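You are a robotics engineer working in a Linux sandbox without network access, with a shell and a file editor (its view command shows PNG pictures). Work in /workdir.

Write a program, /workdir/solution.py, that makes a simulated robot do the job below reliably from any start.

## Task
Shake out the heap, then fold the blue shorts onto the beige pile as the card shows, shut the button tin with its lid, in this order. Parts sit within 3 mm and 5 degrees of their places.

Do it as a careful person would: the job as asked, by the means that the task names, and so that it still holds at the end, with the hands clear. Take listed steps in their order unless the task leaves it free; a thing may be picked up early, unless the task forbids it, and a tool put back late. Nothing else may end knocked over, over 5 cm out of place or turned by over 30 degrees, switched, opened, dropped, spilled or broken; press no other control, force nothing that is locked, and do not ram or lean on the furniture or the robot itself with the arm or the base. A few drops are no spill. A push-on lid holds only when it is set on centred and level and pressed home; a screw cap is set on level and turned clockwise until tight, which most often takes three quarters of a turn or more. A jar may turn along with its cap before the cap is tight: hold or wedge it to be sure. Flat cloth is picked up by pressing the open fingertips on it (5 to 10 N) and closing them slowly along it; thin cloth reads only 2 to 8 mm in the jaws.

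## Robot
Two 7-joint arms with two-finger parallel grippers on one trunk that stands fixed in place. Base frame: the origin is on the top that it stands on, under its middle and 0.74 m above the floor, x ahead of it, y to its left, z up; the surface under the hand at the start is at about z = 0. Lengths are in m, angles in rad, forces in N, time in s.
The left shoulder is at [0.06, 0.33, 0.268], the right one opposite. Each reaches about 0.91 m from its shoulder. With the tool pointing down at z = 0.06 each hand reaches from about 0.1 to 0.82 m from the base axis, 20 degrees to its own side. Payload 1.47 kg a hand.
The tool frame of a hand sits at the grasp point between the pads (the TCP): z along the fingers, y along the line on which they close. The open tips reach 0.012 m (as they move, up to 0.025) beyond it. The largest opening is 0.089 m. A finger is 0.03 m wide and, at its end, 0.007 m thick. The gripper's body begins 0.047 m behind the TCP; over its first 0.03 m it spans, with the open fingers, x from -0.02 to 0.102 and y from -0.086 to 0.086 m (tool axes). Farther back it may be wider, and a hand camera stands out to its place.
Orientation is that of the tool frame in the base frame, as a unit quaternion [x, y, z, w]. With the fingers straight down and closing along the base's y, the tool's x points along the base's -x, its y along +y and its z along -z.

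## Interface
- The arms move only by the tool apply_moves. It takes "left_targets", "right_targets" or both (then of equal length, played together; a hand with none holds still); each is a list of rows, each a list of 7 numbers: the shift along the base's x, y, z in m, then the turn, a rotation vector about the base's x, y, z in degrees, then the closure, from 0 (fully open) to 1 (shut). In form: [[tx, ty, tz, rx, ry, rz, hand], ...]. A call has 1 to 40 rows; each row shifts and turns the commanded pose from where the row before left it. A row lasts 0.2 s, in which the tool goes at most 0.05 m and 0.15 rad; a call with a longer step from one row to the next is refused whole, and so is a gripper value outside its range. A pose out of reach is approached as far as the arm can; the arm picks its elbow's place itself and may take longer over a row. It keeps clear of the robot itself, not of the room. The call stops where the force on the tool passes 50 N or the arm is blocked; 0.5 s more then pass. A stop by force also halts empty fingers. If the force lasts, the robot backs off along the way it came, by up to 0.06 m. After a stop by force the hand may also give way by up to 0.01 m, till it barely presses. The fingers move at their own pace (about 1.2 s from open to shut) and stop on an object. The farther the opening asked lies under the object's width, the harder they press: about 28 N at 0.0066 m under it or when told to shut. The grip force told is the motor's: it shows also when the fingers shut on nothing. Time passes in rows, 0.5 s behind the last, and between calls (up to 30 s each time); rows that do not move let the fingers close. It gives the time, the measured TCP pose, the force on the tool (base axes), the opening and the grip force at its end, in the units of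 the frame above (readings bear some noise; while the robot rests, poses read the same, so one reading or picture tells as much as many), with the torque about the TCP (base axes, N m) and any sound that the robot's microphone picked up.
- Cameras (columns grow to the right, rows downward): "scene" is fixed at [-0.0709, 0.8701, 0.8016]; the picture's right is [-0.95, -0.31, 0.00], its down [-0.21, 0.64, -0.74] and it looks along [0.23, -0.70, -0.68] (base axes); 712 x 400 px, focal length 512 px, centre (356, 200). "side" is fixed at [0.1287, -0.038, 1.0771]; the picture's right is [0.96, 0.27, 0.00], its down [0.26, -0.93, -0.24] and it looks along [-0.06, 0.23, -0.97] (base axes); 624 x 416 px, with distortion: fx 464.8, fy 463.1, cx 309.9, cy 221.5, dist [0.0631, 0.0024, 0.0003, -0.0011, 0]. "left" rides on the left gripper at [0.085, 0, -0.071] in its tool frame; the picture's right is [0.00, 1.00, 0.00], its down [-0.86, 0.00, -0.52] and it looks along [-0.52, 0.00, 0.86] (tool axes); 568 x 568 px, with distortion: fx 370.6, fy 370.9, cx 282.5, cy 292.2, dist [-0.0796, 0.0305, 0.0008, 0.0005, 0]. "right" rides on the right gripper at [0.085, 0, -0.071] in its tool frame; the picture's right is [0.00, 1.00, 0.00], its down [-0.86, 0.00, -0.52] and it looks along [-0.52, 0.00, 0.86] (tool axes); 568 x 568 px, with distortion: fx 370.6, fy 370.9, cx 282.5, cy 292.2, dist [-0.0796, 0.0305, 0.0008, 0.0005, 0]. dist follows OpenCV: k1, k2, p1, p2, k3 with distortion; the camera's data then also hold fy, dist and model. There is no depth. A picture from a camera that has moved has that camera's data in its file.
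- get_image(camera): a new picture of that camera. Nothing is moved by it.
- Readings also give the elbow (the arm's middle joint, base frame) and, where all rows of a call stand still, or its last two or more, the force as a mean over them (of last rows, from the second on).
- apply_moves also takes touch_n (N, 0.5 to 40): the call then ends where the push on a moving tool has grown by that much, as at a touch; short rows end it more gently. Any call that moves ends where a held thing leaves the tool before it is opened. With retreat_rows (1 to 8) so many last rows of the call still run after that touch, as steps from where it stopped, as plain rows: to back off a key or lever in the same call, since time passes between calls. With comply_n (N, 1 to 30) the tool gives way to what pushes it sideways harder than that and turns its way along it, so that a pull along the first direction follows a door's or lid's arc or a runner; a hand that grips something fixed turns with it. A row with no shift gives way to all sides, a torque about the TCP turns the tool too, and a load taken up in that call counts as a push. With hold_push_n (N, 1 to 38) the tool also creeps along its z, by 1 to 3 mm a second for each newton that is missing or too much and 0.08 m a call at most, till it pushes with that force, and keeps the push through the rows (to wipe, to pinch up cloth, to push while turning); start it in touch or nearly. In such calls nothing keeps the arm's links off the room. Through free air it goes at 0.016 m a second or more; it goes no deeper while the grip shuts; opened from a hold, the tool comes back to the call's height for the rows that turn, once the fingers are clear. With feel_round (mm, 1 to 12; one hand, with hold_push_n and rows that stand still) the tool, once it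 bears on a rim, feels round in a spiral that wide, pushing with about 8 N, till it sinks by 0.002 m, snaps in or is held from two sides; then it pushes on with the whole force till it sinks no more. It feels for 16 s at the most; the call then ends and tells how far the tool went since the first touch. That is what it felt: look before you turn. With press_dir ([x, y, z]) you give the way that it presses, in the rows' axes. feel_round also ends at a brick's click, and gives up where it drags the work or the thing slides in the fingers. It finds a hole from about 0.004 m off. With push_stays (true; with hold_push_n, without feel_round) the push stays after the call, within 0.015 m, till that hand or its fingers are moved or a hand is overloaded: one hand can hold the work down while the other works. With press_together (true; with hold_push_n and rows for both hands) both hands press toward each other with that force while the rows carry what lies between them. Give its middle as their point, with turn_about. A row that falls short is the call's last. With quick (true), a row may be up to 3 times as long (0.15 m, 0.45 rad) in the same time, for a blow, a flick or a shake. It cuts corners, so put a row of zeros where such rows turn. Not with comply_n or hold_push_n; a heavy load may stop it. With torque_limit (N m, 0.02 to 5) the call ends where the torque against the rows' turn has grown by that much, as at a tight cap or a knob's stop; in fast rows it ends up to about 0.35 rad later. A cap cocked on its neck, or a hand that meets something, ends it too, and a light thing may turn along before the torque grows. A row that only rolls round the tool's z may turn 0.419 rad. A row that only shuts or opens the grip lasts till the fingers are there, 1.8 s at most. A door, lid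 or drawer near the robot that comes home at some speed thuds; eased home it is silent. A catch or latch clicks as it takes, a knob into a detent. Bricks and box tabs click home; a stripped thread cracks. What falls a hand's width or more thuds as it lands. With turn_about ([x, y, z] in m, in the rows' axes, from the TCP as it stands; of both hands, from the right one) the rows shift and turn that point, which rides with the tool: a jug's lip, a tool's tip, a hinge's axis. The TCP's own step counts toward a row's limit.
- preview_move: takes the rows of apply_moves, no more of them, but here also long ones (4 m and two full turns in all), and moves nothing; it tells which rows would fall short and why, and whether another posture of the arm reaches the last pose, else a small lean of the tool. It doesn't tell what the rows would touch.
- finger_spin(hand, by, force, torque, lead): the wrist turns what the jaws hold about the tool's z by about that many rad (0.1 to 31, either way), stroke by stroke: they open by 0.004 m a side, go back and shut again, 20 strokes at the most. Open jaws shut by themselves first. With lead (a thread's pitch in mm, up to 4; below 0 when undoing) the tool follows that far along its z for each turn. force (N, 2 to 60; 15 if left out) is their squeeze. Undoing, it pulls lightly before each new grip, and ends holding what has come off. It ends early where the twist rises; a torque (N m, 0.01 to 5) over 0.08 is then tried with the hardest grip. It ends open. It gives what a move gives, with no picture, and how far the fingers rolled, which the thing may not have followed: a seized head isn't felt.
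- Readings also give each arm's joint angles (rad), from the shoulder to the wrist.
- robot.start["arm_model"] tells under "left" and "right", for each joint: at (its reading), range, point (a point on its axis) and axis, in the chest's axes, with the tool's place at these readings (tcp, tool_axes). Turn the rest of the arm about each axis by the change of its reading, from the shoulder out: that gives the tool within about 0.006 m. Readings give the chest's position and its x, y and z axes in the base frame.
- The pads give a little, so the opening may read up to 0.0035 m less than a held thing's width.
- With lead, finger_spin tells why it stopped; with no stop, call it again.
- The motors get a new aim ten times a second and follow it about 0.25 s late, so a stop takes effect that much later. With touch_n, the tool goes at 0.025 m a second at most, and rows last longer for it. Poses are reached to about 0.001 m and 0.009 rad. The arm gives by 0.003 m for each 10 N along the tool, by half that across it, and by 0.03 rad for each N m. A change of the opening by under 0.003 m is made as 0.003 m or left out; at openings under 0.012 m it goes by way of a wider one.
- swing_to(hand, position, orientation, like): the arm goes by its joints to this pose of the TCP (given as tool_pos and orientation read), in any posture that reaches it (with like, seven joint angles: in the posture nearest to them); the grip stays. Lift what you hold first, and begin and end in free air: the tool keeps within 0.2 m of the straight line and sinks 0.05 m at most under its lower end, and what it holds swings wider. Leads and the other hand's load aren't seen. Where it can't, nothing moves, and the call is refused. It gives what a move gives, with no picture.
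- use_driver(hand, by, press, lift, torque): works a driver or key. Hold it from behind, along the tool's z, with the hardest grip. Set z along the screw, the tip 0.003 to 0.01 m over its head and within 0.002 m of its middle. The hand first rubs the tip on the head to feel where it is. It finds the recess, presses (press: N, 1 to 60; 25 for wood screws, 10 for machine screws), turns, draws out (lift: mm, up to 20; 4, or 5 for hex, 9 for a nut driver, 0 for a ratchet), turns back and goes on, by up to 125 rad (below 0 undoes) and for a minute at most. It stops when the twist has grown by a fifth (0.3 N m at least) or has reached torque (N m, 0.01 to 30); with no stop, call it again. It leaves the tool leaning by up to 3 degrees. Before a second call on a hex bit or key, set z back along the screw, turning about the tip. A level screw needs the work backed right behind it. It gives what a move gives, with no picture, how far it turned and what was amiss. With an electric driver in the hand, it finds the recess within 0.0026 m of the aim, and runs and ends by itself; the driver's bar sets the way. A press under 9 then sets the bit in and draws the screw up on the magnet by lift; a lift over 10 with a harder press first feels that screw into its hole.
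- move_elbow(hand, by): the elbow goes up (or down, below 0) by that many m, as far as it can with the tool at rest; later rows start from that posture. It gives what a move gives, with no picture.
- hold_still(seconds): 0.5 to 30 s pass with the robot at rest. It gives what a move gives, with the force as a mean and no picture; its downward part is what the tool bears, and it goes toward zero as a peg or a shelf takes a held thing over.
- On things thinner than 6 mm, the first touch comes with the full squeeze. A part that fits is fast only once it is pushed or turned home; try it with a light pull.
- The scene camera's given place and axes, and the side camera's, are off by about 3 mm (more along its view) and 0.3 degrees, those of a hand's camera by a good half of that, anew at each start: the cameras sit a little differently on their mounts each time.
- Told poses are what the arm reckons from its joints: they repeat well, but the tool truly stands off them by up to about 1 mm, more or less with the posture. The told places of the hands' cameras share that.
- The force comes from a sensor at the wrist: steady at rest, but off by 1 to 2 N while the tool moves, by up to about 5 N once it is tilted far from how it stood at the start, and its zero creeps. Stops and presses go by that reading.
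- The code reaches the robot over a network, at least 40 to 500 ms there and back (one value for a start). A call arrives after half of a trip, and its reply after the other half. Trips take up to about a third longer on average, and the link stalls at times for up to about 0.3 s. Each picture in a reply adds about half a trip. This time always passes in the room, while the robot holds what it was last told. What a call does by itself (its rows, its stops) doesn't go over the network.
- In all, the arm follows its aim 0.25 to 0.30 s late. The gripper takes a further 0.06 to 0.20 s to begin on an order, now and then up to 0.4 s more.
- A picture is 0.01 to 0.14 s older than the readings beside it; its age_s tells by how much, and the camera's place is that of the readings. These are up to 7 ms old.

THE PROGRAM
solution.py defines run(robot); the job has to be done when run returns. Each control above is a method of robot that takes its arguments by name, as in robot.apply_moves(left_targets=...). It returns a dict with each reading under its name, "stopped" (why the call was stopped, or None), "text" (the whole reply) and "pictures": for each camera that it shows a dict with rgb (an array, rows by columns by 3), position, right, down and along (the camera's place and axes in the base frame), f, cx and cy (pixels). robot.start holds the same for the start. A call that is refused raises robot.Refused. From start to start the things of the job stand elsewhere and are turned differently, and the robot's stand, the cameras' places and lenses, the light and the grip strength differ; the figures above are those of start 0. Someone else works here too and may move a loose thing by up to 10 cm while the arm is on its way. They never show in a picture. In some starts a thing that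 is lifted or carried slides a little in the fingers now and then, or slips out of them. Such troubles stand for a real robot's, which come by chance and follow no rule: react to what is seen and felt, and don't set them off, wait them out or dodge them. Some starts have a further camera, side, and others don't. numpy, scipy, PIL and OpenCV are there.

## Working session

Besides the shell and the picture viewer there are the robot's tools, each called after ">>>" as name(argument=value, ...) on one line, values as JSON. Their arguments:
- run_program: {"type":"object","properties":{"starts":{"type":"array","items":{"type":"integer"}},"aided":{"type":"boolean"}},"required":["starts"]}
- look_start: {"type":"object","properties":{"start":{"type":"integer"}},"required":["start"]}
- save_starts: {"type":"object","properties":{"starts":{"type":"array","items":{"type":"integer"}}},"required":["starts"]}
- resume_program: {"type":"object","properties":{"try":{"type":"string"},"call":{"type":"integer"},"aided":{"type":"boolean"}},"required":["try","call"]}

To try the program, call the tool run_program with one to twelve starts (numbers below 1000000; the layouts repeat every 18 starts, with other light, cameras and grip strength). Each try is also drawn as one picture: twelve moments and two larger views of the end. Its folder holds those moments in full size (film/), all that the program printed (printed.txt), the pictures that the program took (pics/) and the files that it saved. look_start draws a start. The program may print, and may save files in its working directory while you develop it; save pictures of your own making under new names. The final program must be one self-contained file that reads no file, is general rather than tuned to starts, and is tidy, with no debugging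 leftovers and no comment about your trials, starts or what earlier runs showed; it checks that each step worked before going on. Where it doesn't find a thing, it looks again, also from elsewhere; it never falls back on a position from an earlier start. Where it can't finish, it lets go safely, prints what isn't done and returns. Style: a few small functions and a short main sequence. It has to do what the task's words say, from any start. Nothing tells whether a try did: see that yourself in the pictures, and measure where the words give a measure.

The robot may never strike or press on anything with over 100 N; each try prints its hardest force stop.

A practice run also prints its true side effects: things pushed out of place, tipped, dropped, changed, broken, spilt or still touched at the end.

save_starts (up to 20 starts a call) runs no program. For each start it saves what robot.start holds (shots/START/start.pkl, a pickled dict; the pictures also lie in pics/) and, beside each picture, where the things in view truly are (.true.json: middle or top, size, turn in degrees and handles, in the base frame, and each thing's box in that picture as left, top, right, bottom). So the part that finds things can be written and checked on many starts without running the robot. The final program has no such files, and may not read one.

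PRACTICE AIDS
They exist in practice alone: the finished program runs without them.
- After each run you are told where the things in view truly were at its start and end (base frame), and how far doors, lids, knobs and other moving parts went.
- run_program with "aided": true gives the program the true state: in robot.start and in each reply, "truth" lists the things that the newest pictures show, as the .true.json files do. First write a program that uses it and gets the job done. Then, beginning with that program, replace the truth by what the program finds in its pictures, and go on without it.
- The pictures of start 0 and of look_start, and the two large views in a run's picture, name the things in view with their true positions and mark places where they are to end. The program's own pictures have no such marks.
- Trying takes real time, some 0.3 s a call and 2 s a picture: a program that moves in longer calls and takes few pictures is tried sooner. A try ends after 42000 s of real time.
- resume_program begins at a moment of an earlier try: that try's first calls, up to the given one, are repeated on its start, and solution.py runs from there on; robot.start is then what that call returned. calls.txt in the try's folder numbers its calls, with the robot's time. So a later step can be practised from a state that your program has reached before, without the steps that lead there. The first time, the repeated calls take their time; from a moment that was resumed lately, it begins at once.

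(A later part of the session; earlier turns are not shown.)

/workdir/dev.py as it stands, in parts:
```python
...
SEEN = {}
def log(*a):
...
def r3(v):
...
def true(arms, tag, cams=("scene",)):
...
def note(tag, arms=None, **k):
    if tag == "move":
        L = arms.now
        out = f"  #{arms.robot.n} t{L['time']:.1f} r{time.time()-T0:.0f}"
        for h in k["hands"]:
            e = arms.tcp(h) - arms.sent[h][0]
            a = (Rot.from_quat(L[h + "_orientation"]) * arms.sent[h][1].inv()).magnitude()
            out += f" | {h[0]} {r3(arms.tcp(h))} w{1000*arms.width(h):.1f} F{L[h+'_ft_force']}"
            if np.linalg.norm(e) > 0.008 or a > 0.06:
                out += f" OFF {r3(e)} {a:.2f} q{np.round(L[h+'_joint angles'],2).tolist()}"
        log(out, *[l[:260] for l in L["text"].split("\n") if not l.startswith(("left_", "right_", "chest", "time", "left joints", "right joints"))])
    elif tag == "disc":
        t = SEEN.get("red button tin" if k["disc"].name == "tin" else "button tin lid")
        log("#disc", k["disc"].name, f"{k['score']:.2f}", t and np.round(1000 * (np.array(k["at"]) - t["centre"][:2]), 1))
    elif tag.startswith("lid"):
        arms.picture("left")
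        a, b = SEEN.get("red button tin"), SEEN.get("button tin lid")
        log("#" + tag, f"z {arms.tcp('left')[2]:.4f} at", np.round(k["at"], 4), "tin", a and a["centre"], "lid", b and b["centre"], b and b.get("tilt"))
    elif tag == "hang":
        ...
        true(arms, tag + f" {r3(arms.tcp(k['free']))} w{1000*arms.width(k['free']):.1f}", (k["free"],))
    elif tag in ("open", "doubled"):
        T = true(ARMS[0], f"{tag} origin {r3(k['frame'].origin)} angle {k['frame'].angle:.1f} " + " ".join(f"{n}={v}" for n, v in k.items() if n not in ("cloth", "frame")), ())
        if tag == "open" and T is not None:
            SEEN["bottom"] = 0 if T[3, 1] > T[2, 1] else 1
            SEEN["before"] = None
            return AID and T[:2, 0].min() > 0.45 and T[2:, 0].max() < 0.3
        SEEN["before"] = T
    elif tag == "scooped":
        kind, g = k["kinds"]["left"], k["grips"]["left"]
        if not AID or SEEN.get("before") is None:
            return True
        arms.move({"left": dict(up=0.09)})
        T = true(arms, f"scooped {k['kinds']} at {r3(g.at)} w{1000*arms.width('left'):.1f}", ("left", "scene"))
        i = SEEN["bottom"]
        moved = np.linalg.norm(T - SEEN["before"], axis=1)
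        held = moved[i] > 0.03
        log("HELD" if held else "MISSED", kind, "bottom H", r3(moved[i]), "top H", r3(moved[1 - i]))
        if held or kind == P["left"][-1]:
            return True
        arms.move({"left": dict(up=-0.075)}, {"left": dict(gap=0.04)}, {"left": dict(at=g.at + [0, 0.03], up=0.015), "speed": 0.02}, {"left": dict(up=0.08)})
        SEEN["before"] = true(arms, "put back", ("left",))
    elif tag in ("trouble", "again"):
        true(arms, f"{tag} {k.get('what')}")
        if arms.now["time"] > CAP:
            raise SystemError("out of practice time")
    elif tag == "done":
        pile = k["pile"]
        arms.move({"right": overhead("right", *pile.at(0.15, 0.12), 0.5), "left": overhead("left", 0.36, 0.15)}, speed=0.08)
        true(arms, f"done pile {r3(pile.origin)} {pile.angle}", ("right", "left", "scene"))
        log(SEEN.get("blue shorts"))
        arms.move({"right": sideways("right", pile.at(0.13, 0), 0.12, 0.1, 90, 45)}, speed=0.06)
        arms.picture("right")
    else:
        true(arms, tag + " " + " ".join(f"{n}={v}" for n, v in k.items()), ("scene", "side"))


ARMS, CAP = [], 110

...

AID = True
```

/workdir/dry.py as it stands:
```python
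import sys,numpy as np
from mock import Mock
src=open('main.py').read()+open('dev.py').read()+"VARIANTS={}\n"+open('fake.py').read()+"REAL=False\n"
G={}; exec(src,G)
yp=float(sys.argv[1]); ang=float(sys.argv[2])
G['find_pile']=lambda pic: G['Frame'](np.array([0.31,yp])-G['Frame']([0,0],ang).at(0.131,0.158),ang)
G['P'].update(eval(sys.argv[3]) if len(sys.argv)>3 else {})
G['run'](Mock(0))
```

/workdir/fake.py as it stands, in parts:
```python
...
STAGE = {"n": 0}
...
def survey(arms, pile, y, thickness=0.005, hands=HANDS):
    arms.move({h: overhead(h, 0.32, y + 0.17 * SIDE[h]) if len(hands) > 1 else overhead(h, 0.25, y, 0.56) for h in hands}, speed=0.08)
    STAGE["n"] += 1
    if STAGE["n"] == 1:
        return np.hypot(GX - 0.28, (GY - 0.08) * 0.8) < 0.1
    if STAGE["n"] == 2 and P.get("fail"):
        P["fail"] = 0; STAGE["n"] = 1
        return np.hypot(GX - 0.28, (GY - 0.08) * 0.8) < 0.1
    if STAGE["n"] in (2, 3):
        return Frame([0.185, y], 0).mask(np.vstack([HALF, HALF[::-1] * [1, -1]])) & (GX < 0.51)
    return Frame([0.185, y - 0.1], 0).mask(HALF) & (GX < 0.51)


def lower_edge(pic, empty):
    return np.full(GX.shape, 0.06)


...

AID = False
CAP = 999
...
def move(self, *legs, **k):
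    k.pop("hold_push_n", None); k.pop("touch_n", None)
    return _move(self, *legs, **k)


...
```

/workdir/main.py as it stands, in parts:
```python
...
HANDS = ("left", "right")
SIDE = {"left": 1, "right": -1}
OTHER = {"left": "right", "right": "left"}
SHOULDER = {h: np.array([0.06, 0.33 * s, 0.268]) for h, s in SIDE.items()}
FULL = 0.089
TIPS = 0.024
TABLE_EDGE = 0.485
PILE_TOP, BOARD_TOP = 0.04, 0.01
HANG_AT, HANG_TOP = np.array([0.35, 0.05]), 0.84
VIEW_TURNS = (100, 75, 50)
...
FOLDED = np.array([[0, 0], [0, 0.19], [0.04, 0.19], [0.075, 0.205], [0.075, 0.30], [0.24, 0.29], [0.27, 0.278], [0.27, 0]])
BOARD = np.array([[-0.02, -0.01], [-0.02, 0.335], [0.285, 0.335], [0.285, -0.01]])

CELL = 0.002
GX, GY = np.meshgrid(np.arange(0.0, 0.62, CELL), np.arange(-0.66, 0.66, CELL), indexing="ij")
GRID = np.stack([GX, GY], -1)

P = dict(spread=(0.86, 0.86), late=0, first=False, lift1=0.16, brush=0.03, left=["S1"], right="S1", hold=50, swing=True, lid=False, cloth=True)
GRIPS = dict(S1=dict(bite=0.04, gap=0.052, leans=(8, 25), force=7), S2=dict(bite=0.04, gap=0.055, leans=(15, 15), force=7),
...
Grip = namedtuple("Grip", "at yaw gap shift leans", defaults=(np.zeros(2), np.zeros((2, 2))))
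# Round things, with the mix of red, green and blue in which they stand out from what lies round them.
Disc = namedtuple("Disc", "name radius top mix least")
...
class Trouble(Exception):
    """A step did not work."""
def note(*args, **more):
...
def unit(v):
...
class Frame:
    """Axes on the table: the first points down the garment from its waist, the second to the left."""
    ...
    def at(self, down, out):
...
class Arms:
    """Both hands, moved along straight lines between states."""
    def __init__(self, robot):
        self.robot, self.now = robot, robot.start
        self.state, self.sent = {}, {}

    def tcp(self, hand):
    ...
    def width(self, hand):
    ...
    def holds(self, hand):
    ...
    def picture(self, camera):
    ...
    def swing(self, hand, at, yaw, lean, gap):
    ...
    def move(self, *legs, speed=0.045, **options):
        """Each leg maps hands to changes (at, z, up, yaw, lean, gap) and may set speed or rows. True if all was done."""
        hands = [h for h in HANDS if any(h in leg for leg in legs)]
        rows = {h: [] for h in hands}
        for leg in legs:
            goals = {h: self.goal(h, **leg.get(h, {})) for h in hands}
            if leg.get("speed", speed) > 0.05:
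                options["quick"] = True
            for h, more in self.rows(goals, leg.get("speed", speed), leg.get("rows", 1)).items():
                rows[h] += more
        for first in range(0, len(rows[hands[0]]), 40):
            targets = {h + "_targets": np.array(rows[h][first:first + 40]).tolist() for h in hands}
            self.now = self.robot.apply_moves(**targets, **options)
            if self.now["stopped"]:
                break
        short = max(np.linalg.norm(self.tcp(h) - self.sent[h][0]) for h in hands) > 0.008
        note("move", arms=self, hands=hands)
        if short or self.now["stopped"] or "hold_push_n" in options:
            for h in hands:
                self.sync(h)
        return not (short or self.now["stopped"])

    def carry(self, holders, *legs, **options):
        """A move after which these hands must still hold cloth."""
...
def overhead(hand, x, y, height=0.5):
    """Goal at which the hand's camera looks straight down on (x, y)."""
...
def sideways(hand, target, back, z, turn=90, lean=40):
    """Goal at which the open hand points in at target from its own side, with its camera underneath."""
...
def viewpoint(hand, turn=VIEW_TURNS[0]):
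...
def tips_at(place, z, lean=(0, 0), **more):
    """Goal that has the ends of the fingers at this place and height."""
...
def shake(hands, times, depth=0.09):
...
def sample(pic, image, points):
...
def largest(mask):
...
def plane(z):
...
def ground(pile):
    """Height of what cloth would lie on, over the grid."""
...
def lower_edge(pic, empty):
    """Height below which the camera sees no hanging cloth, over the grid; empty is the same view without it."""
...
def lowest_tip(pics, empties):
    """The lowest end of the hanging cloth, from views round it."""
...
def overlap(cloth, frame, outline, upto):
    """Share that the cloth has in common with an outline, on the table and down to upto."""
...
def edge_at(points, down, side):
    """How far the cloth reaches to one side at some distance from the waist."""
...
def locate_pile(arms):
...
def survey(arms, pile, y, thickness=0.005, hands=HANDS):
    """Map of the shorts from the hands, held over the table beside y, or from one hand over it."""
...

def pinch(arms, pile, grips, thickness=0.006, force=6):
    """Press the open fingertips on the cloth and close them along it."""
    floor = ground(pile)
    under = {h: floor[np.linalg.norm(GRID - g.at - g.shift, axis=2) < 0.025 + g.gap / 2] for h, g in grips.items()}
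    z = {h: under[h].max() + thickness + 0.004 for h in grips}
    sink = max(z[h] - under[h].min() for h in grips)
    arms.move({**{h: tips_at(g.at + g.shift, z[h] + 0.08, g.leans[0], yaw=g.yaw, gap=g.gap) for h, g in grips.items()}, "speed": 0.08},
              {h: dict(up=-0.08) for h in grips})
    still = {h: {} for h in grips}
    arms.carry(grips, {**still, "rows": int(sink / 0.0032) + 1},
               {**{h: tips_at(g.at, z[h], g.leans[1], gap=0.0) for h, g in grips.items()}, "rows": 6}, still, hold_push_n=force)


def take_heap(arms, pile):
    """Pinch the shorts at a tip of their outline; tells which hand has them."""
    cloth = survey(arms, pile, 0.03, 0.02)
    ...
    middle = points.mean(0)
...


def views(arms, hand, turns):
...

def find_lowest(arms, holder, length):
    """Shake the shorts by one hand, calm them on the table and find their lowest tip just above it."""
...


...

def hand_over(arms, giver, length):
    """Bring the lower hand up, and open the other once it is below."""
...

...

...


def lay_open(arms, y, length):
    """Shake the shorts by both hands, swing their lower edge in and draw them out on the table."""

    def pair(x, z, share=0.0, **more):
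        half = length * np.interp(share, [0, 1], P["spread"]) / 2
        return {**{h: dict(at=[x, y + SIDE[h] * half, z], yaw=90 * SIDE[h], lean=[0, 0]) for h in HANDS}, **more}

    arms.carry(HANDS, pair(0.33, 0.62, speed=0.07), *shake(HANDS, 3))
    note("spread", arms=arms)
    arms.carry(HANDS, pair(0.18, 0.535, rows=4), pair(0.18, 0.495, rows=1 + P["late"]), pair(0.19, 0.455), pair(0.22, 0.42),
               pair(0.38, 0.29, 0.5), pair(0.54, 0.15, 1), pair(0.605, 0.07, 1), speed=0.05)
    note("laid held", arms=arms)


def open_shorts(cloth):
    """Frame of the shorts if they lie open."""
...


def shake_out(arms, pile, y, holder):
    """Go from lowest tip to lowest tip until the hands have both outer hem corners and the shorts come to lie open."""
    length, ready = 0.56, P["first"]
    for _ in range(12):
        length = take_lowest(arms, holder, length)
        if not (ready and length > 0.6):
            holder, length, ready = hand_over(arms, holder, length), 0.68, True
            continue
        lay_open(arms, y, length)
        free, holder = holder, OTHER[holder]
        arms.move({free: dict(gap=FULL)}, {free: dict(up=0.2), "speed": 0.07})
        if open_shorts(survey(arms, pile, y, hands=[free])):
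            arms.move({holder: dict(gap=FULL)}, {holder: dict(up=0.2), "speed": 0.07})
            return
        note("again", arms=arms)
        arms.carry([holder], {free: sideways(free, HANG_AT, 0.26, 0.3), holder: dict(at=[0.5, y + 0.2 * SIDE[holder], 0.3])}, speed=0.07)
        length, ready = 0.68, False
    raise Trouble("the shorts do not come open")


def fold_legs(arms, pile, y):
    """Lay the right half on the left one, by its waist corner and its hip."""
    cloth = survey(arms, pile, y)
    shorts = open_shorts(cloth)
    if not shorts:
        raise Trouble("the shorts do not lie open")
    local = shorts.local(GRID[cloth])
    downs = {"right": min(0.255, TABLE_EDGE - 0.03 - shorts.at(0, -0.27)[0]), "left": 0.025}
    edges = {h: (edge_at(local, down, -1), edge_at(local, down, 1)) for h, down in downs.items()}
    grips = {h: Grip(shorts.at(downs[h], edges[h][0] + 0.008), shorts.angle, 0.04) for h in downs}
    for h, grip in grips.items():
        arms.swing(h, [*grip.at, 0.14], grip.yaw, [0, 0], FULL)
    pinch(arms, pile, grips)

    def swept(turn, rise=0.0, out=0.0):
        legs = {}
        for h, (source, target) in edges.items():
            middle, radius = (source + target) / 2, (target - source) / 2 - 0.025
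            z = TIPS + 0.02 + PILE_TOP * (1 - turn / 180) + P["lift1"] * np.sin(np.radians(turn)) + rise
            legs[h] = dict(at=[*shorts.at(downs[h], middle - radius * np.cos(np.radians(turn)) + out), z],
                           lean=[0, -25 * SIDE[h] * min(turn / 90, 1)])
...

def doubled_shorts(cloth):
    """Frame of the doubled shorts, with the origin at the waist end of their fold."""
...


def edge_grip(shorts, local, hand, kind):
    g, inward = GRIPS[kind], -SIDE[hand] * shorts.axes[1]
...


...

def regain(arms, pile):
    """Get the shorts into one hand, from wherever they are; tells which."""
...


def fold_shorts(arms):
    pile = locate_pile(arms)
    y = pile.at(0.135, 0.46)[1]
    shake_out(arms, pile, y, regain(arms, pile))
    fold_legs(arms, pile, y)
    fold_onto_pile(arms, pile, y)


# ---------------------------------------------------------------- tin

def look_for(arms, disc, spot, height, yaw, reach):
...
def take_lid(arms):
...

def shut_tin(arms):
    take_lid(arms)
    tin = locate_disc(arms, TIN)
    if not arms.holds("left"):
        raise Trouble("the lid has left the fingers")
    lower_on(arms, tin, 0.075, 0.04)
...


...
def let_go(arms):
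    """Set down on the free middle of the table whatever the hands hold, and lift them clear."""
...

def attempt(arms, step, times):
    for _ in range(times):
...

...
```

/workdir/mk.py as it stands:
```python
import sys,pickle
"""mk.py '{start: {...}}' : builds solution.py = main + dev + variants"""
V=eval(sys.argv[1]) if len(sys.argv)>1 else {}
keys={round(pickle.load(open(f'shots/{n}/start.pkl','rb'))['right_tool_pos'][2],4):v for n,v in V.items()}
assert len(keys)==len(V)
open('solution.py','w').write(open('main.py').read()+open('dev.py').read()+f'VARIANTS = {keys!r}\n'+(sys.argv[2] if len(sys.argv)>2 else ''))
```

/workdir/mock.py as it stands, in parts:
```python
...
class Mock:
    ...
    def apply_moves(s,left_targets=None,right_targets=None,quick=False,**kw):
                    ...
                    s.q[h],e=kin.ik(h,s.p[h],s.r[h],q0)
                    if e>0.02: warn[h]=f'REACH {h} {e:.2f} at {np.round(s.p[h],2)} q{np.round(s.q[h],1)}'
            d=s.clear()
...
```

```bash
cd /workdir; cp main.py old/main018.py; cp dev.py old/dev018.py; python3 - <<'E'
s=open('main.py').read()
def sub(a,b,n=1):
    global s
    assert s.count(a)>=1,a
    s=s.replace(a,b) if n==0 else s.replace(a,b,n)
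def between(a,b,new):
    global s
    i=s.index(a); j=s.index(b,i); s=s[:i]+new+s[j:]
between('P = dict(','# Round things','''P = dict(spread=0.86, brush=0.03, hem=0.42, hem_out=0.026, bite=0.015, gap=0.07, lean=0, force=9, skew=0.016, fold=0.262, lid=False, cloth=True, redo=False)

# Where and how the fingertips close on lying cloth.
Grip = namedtuple("Grip", "at yaw gap lean", defaults=(np.zeros(2),))
''')
between('def pinch(','def take_heap','''def pinch(arms, pile, grips, thickness=0.006, force=6):
    """Press the open fingertips on the cloth and close them along it."""
    floor = ground(pile)
    under = {h: floor[np.linalg.norm(GRID - g.at, axis=2) < 0.025 + g.gap / 2] for h, g in grips.items()}
    z = {h: under[h].max() + thickness + 0.004 for h in grips}
    sink = max(z[h] - under[h].min() for h in grips)
    arms.move({**{h: tips_at(g.at, z[h] + 0.08, g.lean, yaw=g.yaw, gap=g.gap) for h, g in grips.items()}, "speed": 0.08},
              {h: dict(up=-0.08) for h in grips})
    still = {h: {} for h in grips}
    arms.carry(grips, {**still, "rows": int(sink / 0.0032) + 1}, {**{h: dict(gap=0.0) for h in grips}, "rows": 6}, still, hold_push_n=force)


''')
between('def find_lowest','def hand_over','''def find_lowest(arms, holder, length, yaw):
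    """Shake the shorts by one hand, calm them on the table and find their lowest tip above it."""
    free = OTHER[holder]
    level = dict(at=[*HANG_AT, HANG_TOP], yaw=yaw * SIDE[holder], lean=50 * unit(HANG_AT - SHOULDER[holder][:2]))
    arms.carry([holder], {holder: level, free: viewpoint(free), "speed": 0.07}, *shake([holder], 2))
    empties = views(arms, free, VIEW_TURNS)[::-1]
    arms.carry([holder], {holder: dict(z=length - 0.1), "speed": 0.08}, {"rows": 2}, {holder: dict(z=length + 0.08), "speed": 0.03})
    for _ in range(8):
        bottom = lower_edge(arms.picture(free), empties[0])[abs(np.linalg.norm(GRID - arms.tcp(free)[:2], axis=2) - 0.22) < CELL].min()
        note("hang", arms=arms, holder=holder, bottom=bottom)
        if 0.058 < bottom < 0.105:
            return lowest_tip(views(arms, free, VIEW_TURNS[::-1]), empties)
        step = 0.08 - np.clip(bottom, 0, 0.15)
        arms.carry([holder], {holder: dict(z=np.clip(arms.tcp(holder)[2] + step, 0.25, HANG_TOP)), "speed": 0.03})
    raise Trouble("the hanging shorts are not seen")


def take_lowest(arms, holder, length):
    """Grip the lowest tip with the free hand; tells how far it hung below the other."""
    free = OTHER[holder]
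    for yaw in (60, 0, 110, 30):
        tip = find_lowest(arms, holder, length, yaw)
        tip = note("tip", arms=arms, holder=holder, tip=tip) or tip
        length = arms.tcp(holder)[2] - tip[2]

        def jaws(back, z):
            return {**sideways(free, np.array(tip), back, z, 90, 65), "gap": 0.07}

        arms.carry([holder], {holder: dict(z=length + 0.155), free: jaws(0.14, 0.14), "speed": 0.03}, {free: jaws(0.0, 0.135)},
                   {free: jaws(0.0, 0.177), "speed": 0.025})
        note("before grip", arms=arms, free=free)
        arms.carry([holder], {free: dict(gap=0.0)})
        note("gripped", arms=arms, free=free)
        if arms.holds(free):
            return np.linalg.norm(arms.tcp(holder) - arms.tcp(free))
        arms.move({free: dict(gap=FULL)}, {free: viewpoint(free)})
    raise Trouble("the lowest tip was missed")


''')
between('def lay_open','def open_shorts','''def lay_open(arms, y, length):
    """Shake the shorts by both hands, swing their lower edge in and draw them out on the table."""

    def pair(x, z, **more):
        return {**{h: dict(at=[x, y + SIDE[h] * P["spread"] * length / 2, z], yaw=90 * SIDE[h], lean=[0, 0]) for h in HANDS}, **more}

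    arms.carry(HANDS, pair(0.33, 0.62, speed=0.07), *shake(HANDS, 3))
    note("spread", arms=arms)
    arms.carry(HANDS, pair(0.18, 0.535, rows=4), pair(0.18, 0.495), pair(0.19, 0.455), pair(0.22, 0.42),
               pair(0.38, 0.29), pair(0.54, 0.15), pair(0.595, 0.07), speed=0.05)
    note("laid held", arms=arms)


''')
between('def shake_out','def doubled_shorts','''def shake_out(arms, pile, y, holder):
    """Go from lowest tip to lowest tip until the hands have both outer hem corners and the shorts come to lie open."""
    length, ready = 0.56, False
    for _ in range(12):
        length = take_lowest(arms, holder, length)
        if not (ready and length > 0.6):
            holder, length, ready = hand_over(arms, holder, length), 0.68, True
            continue
        lay_open(arms, y, length)
        arms.carry(["right"], {"left": dict(gap=FULL)}, {"left": dict(up=0.2), "speed": 0.07})
        cloth = survey(arms, pile, y, hands=["left"])
        shorts = open_shorts(cloth)
        if shorts:
            return shorts, shorts.local(GRID[cloth])
        note("again", arms=arms)
        arms.carry(["right"], {"left": sideways("left", HANG_AT, 0.26, 0.3), "right": dict(at=[0.5, y - 0.2, 0.3])}, speed=0.07)
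        holder, length, ready = "right", 0.68, False
    raise Trouble("the shorts do not come open")


def fold_legs(arms, pile, shorts, local):
    """Lay the right half on the left one, by its waist corner and the hem corner that the right hand still holds."""
    right, left = (edge_at(local, 0.025, side) for side in (-1, 1))
    grip = Grip(shorts.at(0.025, right + 0.008), shorts.angle, 0.04)
    pinch(arms, pile, {"left": grip})
    starts = {h: shorts.local(arms.tcp(h)[:2]) for h in HANDS}
    ends = {"left": np.array([0.025, left - 0.025]), "right": np.array([P["hem"], edge_at(local, 0.22, 1) + 0.005 + P["hem_out"]])}
    ends["right"][0] -= max(shorts.at(*ends["right"])[0] - 0.6, 0)

    def swept(turn, rise=0.0, out=0.0):
        share = (1 - np.cos(np.radians(turn))) / 2
        return {h: dict(at=[*shorts.at(*(starts[h] + share * (ends[h] - starts[h]) + [0, out])),
                            TIPS + 0.02 + PILE_TOP * (1 - turn / 180) + radius * np.sin(np.radians(turn)) + rise],
                        lean=[0, -25 * min(turn / 90, 1) * (h == "left")]) for h, radius in (("left", 0.15), ("right", 0.24))}

    arms.carry(HANDS, *[swept(turn) for turn in (20, 45, 70, 90, 110, 135, 160, 180)])
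    note("leg held", arms=arms)
    arms.move({"left": {}, "rows": 5}, hold_push_n=6, push_stays=True)
    arms.move({"right": dict(gap=FULL)}, {"right": dict(up=0.15), "speed": 0.07})
    draw_in(arms, shorts)


def draw_in(arms, shorts):
    """Press the doubled shorts at the waist and slide them in, square, until their fold line lies on the table."""
    spots = {"left": shorts.local(arms.tcp("left")[:2]), "right": np.array([0.05, 0.04])}
    arms.move({"right": tips_at(shorts.at(*spots["right"]), 0.12, [0, 15], yaw=shorts.angle - 90, gap=0.02), "speed": 0.07}, {"right": dict(up=-0.1)})
    arms.move({"right": {}, "rows": 4}, hold_push_n=6)
    note("pressed", arms=arms)
    target = Frame([WAIST_X, shorts.origin[1]], 0)
    turned = {h: dict(at=target.at(*shorts.local(arms.tcp(h)[:2])), yaw=arms.state[h][3] - shorts.angle) for h in HANDS}
    arms.move(turned, speed=0.012, hold_push_n=6)
    arms.move({h: dict(up=0.014) for h in HANDS}, {"left": dict(gap=0.04), "right": dict(up=0.1)})
    here = arms.tcp("left")
    arms.move({"left": dict(at=here + [0, P["brush"], 0.012]), "speed": 0.02}, {"left": dict(at=here + [0.02, P["brush"] + 0.02, 0.1])})


''')
between('def edge_grip','def regain','''def take_fold_line(arms, pile, shorts, local):
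    """Pinch both ends of the fold line, and look under the left one whether the lower leg came along."""
    for more in (0.0, 0.01, 0.02):
        gaps = {"left": P["gap"] + more / 2, "right": 0.05}
        downs = {"left": P["fold"] + P["skew"], "right": P["fold"]}
        edges = {h: edge_at(local, downs[h], SIDE[h]) for h in HANDS}
        bites = {"left": P["bite"] + more, "right": 0.02}
        grips = {h: Grip(shorts.at(downs[h], edges[h] - SIDE[h] * bites[h]), shorts.angle + 90 * SIDE[h], gaps[h],
                         -P["lean"] * shorts.axes[1] * (h == "left")) for h in HANDS}
        pinch(arms, pile, {h: grips[h] for h in (["left"] if more else HANDS)}, thickness=0.01, force=P["force"])
        arms.carry(HANDS, {"left": dict(up=0.09)})
        under = [[*shorts.at(downs["left"] + d, edges["left"] - o), 0.003] for d in (-0.01, 0, 0.01) for o in (0.01, 0.02, 0.03)]
        pic = arms.picture("left")
        left_behind = sample(pic, blue(pic, -0.15), [under]).mean()
        note("scooped", arms=arms, at=grips["left"].at, left_behind=left_behind)
        if left_behind < 0.5:
            return grips
        arms.move({"left": dict(up=-0.08)}, {"left": dict(gap=gaps["left"])}, {"left": dict(up=0.08)})
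    raise Trouble("the lower leg does not come along")


def fold_onto_pile(arms, pile, y):
    """Lift the doubled shorts by their fold line and draw them out on the pile, waistband on top."""
    cloth = survey(arms, pile, y + 0.1)
    shorts = doubled_shorts(cloth)
    grips = take_fold_line(arms, pile, shorts, shorts.local(GRID[cloth]))
    spots = {h: shorts.local(g.at) - [g.gap / 2 - 0.005, 0] for h, g in grips.items()}

    def pair(frame, back, z, lean=0.0, wider=0.0, **more):
        return {**{h: tips_at(frame.at(spots[h][0] - back, spots[h][1] + wider * (h == "left")), z, -lean * frame.axes[0],
                              yaw=frame.angle + 90 * SIDE[h]) for h in HANDS}, **more}

    arms.carry(HANDS, pair(shorts, 0.03, 0.18), pair(shorts, 0.08, 0.38))
    before = arms.tcp("left")
    arms.carry(HANDS, pair(shorts, 0.08, 0.38, wider=0.05), touch_n=3)
    spots["left"][1] += (arms.tcp("left") - before)[:2] @ shorts.axes[1] - 0.006
    note("stretched", arms=arms, spots=spots)
    target, reach = Frame(pile.at(0, 0.005), pile.angle), np.mean([spot[0] for spot in spots.values()])

    def over(down, height, **more):
        return pair(target, reach - down, PILE_TOP + height, 30, **more)

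    arms.carry(HANDS, pair(shorts, 0.08, 0.38), *shake(HANDS, 2, 0.06), over(0.1, reach + 0.08, speed=0.05), {"rows": 2})
    note("over pile", arms=arms)
    arms.carry(HANDS, over(-0.015, reach + 0.03, rows=5), {"rows": 2}, over(0.03, reach - 0.035), over(reach - 0.04, 0.07, speed=0.03),
               over(reach, 0.028, speed=0.02), speed=0.05)
    note("on pile", arms=arms)
    arms.move({h: dict(gap=0.05) for h in HANDS}, over(reach + 0.005, 0.045, speed=0.02), over(reach + 0.03, 0.16))


def check_fold(arms, pile):
    """Look whether the shorts cover the pile to its edges and stick out nowhere."""
    arms.move({"right": overhead("right", *pile.at(0.15, 0.15), 0.55), "left": overhead("left", 0.36, 0.15)}, speed=0.08)
    pic = arms.picture("right")
    cloth = largest(ndimage.binary_opening(sample(pic, blue(pic, -0.05), plane(PILE_TOP + 0.01)) > 0.5, iterations=2))
    local = pile.local(GRID[cloth]) if cloth.any() else np.zeros((1, 2))
    off = np.array([local.min(0), local.max(0)]) - PILE_BOX
    fit = overlap(cloth, pile, FOLDED, 1)
    note("done", arms=arms, pile=pile, off=off, fit=fit)
    if P["redo"] and (max(abs(off).max(), abs(off[1] - off[0]).max()) > 0.022 or fit < 0.85):
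        raise Trouble("the shorts do not lie neatly on the pile")


''')
between('def fold_shorts','# ---------------------------------------------------------------- tin','''def fold_shorts(arms):
    holder = next((h for h in HANDS if arms.holds(h)), None)
    pile = arms.pile = arms.pile or locate_pile(arms)
    y = np.clip(pile.at(0.135, 0.46)[1], -0.05, -0.01)
    fold_legs(arms, pile, *shake_out(arms, pile, y, regain(arms, pile)))
    fold_onto_pile(arms, pile, y)
    check_fold(arms, pile)


''')
sub('''    holder = next((h for h in HANDS if arms.holds(h)), None)
''','')
sub('self.state, self.sent = {}, {}','self.state, self.sent, self.pile = {}, {}, None')
sub('TABLE_EDGE = 0.485','TABLE_EDGE, WAIST_X = 0.485, 0.16')
sub('BOARD = np','PILE_BOX = np.array([[-0.003, -0.002], [0.274, 0.308]])\nBOARD = np')
sub('''        note("move", arms=self, hands=hands)
''','''        note("move", arms=self, hands=hands)
''')
open('main.py','w').write(s)

s=open('dev.py').read()
sub('''                out += f" OFF {r3(e)} {a:.2f} q{np.round(L[h+'_joint angles'],2).tolist()}"
''','''                out += f" OFF {r3(e)} {a:.2f}"
            out += f" q{np.round(L[h+'_joint angles'],2).tolist()}"
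''')
between('    elif tag == "scooped":','    elif tag in ("trouble"','''    elif tag == "scooped":
        T = true(arms, f"scooped at {r3(k['at'])} w{1000*arms.width('left'):.1f} {1000*arms.width('right'):.1f} behind {k['left_behind']:.2f}")
        if T is not None and SEEN.get("before") is not None:
            i, moved = SEEN["bottom"], np.linalg.norm(T - SEEN["before"], axis=1)
            log("HELD" if moved[i] > 0.03 else "MISSED", "bottom H", r3(moved[i]), "top H", r3(moved[1 - i]))
''')
between('    elif tag == "done":','    else:\n        true(arms, tag + " " + " ".join','''    elif tag == "done":
        pile = k["pile"]
        T = true(arms, f"done pile {r3(pile.origin)} {pile.angle} off {np.round(1000*k['off']).astype(int).tolist()} fit {k['fit']:.3f}", ("right", "left", "scene"))
        if T is not None:
            log("#corners", np.round(1000 * np.c_[pile.local(T[:, :2]), T[:, 2]]).astype(int).tolist(), "top", SEEN["blue shorts"]["top_z"])
        if not P["redo"]:
            arms.move({"right": sideways("right", pile.at(0.13, 0), 0.12, 0.1, 90, 45)}, speed=0.06)
            arms.picture("right")
''')
sub('AID = True','AID = False')
open('dev.py','w').write(s)

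s=open('fake.py').read()
sub('''    if STAGE["n"] in (2, 3):
        return Frame([0.185, y], 0)''','''    if STAGE["n"] == 2:
        return Frame([P.get("wx", 0.185), y], P.get("wa", 0))''')
sub('return Frame([0.185, y - 0.1], 0)','return Frame([WAIST_X, y - 0.1], 0)')
sub('np.full(GX.shape, 0.06)','np.full(GX.shape, 0.08)')
sub('0.055])','0.08])')
sub('k.pop("hold_push_n", None);','k.pop("hold_push_n", None); k.pop("push_stays", None);')
s+='''_blue = blue


def blue(pic, least):
    return _blue(pic, least) * (least > -0.1)
'''
open('fake.py','w').write(s)

s=open('mock.py').read()
sub("                    if e>0.02:","                    if s.q[h][5]<0.35: warn['w'+h]=f'WRIST {h} {s.q[h][5]:.2f} at {np.round(s.p[h],2)}'\n                    if e>0.02:")
open('mock.py','w').write(s)
E
cat > dl.sh <<'E'
#!/bin/bash
python3 dry.py "$@" | tail -3; grep -E "WRIST|REACH|CLOSE|Trace|Error|^#[0-9]+ (trouble|again)" log.txt | sed -E 's/ [Fq]\[[^]]*\]//g' | cut -c1-230; tail -1 log.txt | cut -c1-30
E
chmod +x dl.sh; time ./dl.sh -0.37 8; ./dl.sh -0.26 -8 "dict(wx=0.23,wa=-8)"
```

```text
finished
  #56 t89.7 r5 | l [0.209,0.109,0.044] w3.0 | r [0.6,0.221,0.044] w3.0 WRIST left 0.27 at [0.21 0.11 0.04]
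  #61 t96.5 r5 | r [0.234,-0.015,0.043] w3.0 WRIST right 0.18 at [ 0.23 -0.02  0.04]
  #65 t100.2 r5 | l [0.185,0.109,0.044] w3.0 | r [0.21,-0.015,0.043] w3.0 WRIST left 0.31 at [0.19 0.11 0.04] WRIST right 0.15 at [ 0.21 -0.02  0.04]
  #66 t101.8 r5 | l [0.185,0.109,0.058] w3.0 | r [0.21,-0.015,0.157] w3.0 WRIST right 0.34 at [ 0.21 -0.02  0.09]
  #90 t137.4 r7 | r [0.331,-0.
finished
  #61 t95.5 r5 | r [0.285,0.016,0.043] w3.0 WRIST right 0.24 at [0.29 0.02 0.04]
  #65 t100.2 r5 | l [0.185,0.148,0.044] w3.0 | r [0.211,0.024,0.043] w3.0 WRIST right 0.16 at [0.21 0.02 0.04] WRIST left 0.34 at [0.25 0.14 0.04]
  #66 t101.8 r5 | l [0.185,0.148,0.058] w3.0 | r [0.211,0.024,0.157] w3.0 WRIST right 0.32 at [0.21 0.02 0.09]
  #90 t137.2 r7 | r [0.287,-0.
real	0m8.042s
user	0m7.468s
sys	0m0.211s
```

```bash
cd /workdir; python3 - <<'E'
s=open('main.py').read()
s=s.replace('for yaw in (60, 0, 110, 30):','for yaw in P["yaws"]:').replace('P = dict(spread','P = dict(yaws=(60, 0, 110, 30), spread')
s=s.replace('"right": np.array([0.05, 0.04])}','"right": np.array([0.05, 0.035])}').replace('0.12, [0, 15], yaw=shorts.angle - 90','0.12, yaw=shorts.angle - 90')
open('main.py','w').write(s)
E
./dl.sh -0.37 8 "dict(yaws=[0])";./dl.sh -0.3 8 "dict(yaws=[110])"; cat > qs.py <<'E'
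import re,sys
for l in open(sys.argv[1]):
    if l.startswith('  #'):
        print(re.sub(r' w[\d.]+ F\[[^]]*\]','',l.rstrip()).replace('0.','.')[:210])
E
python3 qs.py log.txt | sed -n '6,34p'
```

```text
finished
  #56 t90.5 r5 | l [0.209,0.109,0.044] w3.0 | r [0.6,0.221,0.044] w3.0 WRIST left 0.27 at [0.21 0.11 0.04]
  #65 t101.0 r5 | l [0.185,0.109,0.044] w3.0 | r [0.21,-0.014,0.044] w3.0 WRIST left 0.31 at [0.19 0.11 0.04]
  #90 t138.2 r8 | r [0.331,-0.
finished
  #90 t137.4 r7 | r [0.331,-0.
  #9 t18.6 r0 | l [.272,.179,.048] q[.62,-.32,-.0,2.98,-.0,.48,-.81]
  #10 t19.9 r0 | l [.272,.179,.168] q[.62,-.7,-.0,2.82,-.0,1.03,-.81]
  #11 t25.4 r1 | l [.35,.05,.84] q[.77,-.26,.0,1.0,.0,1.25,2.69] | r [.312,-.167,.14] q[.1,-.58,-.0,3.01,1.23,.9,.93]
  #13 t26.9 r1 | r [.407,-.163,.14] q[.02,.03,-.0,2.43,.94,1.18,.72]
  #15 t28.5 r1 | r [.491,-.119,.14] q[.12,.48,.01,1.78,.7,1.47,.71]
  #17 t32.4 r1 | l [.35,.05,.64] q[.77,-.6,.0,1.79,-.0,1.08,2.69]
  #20 t34.3 r1 | r [.407,-.163,.14] q[.03,.03,-.01,2.43,.94,1.18,.72]
  #22 t35.9 r2 | r [.312,-.167,.14] q[.09,-.58,.01,3.01,1.23,.9,.93]
  #24 t38.8 r2 | l [.35,.05,.715] q[.77,-.42,.0,1.39,-.0,1.3,2.69] | r [.35,.05,.177] q[.64,-.06,.0,2.56,1.82,.85,.69]
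  #26 t4.2 r2 | r [.35,.05,.177] q[.64,-.06,.0,2.56,1.82,.85,.69]
  #28 t43.5 r2 | l [.35,.31,.3] q[-.4,-.52,-.04,2.41,.61,1.58,1.04] | r [.35,-.084,.673] q[.29,-.07,-.01,.91,.65,2.01,2.22]
  #29 t47.5 r2 | l [.312,.267,.14] q[-.42,-.48,-.0,2.92,.93,1.19,.74] | r [.35,.05,.84] q[.92,-.14,-.0,.99,.0,1.05,2.84]
  #31 t49.1 r2 | l [.407,.263,.14] q[-.26,.07,.01,2.37,.76,1.32,.62]
  #33 t5.6 r2 | l [.491,.219,.14] q[-.07,.48,.01,1.78,.59,1.57,.6]
  #35 t54.4 r3 | r [.35,.05,.76] q[.92,-.11,-.0,.99,.0,1.32,2.84]
  #38 t56.3 r3 | l [.407,.263,.14] q[-.24,.07,-.01,2.37,.76,1.32,.62]
  #40 t57.8 r3 | l [.312,.267,.14] q[-.41,-.48,-.01,2.92,.92,1.19,.74]
  #42 t6.8 r3 | l [.35,.05,.177] q[.32,-.21,.0,2.72,1.55,1.03,.7] | r [.35,.05,.835] q[.92,-.12,-.0,.95,.0,1.1,2.84]
  #44 t62.1 r3 | l [.35,.05,.177] q[.32,-.21,.0,2.72,1.55,1.03,.7]
  #46 t67.3 r3 | l [.33,.273,.62] q[.21,-.18,.0,.97,-.0,2.3,1.78] | r [.33,-.293,.62] q[.14,-.19,-.0,.98,.0,2.3,1.71]
  #49 t72.6 r4 | l [.595,.273,.07] q[.11,.43,-.0,1.95,.0,.76,1.68] | r [.595,-.293,.07] q[.07,.43,-.0,1.96,.0,.76,1.64]
  #52 t74.9 r4 | l [.595,.273,.27] q[.11,.21,-.0,1.66,.0,1.27,1.68]
  #53 t77.3 r4 | l [.219,.008,.455] q[1.27,-.68,.05,2.15,-.36,1.29,.82]
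  #54 t79.5 r4 | l [.209,-.186,.074] q[1.29,.42,.0,1.95,.0,.77,1.29]
  #55 t84.3 r4 | l [.209,-.186,.074] q[1.29,.42,.0,1.95,.0,.77,1.29]
  #56 t89.7 r5 | l [.209,.149,.044] q[.77,-.44,-.01,3.11,.67,.47,.16] | r [.6,.261,.044] q[.83,1.16,-.0,.94,.0,.59,2.4]
  #59 t92.2 r5 | l [.209,.149,.044] q[.77,-.44,-.01,3.11,.67,.47,.16]
  #60 t93.8 r5 | r [.6,.261,.194] q[.83,.92,-.0,.96,.0,.75,2.4]
  #61 t96.5 r5 | r [.234,.025,.044] q[1.11,.12,.0,2.52,.0,.5,2.69]
```

```bash
cd /workdir; python3 - <<'E'
s=open('main.py').read()
i=s.index('def attempt(')
s=s[:i]+'''def attempt(arms, step, times, until):
    """Do a step, and again where its checks fail, while there is time; tells what is amiss in the end."""
    for _ in range(times):
        try:
            return step(arms)
        except (Trouble, arms.robot.Refused) as trouble:
            amiss = str(trouble)
            note("trouble", arms=arms, what=trouble)
        if arms.now["time"] > until:
            break
    return amiss


def run(robot):
    arms = Arms(robot)
    arms.swing("right", **overhead("right", 0.36, -0.36, 0.465))
    arms.swing("left", **overhead("left", 0.32, 0.2))
    for step, job, until in ((fold_shorts, "fold the shorts onto the pile", 900), (shut_tin, "shut the tin", 1400)):
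        amiss = attempt(arms, step, 8, until)
        let_go(arms)
        if amiss:
            print(f"Not done: {job} ({amiss}).")
'''
s=s.replace('''def shut_tin(arms):
    take_lid(arms)''','''def shut_tin(arms):
    if arms.holds("left"):
        let_go(arms)
    take_lid(arms)''')
open('main.py','w').write(s)
s=open('dev.py').read()
s=s.replace('ARMS, CAP = [], 110','ARMS, CAP = [], 125')
s=s.replace('''        if arms.now["time"] > CAP:''','''        if arms.now["time"] > CAP and "lid" not in str(k.get("what")) and "tin" not in str(k.get("what")):''')
open('dev.py','w').write(s)
s=open('fake.py').read()
s+='''

def shut_tin(arms):
    pass
'''
open('fake.py','w').write(s)
E
./dl.sh -0.33 0
python3 mk.py "{7:{},10:{},12:dict(yaws=(0,60,110)),15:dict(yaws=(110,60,0)),16:dict(bite=.012,gap=.055,lean=15,force=8),1:dict(bite=.012,gap=.055,lean=15,force=8,skew=0.028),3:dict(skew=0.0,fold=.268),5:dict(hem_out=.04),6:dict(hem_out=.012),9:dict(skew=.028,fold=.258,brush=.015),13:dict(gap=.055,force=7),2:dict(bite=.008,gap=.06,lean=25,force=8)}"
```

```text
finished
  #95 t140.8 r7 | r [0.309,-0.
```

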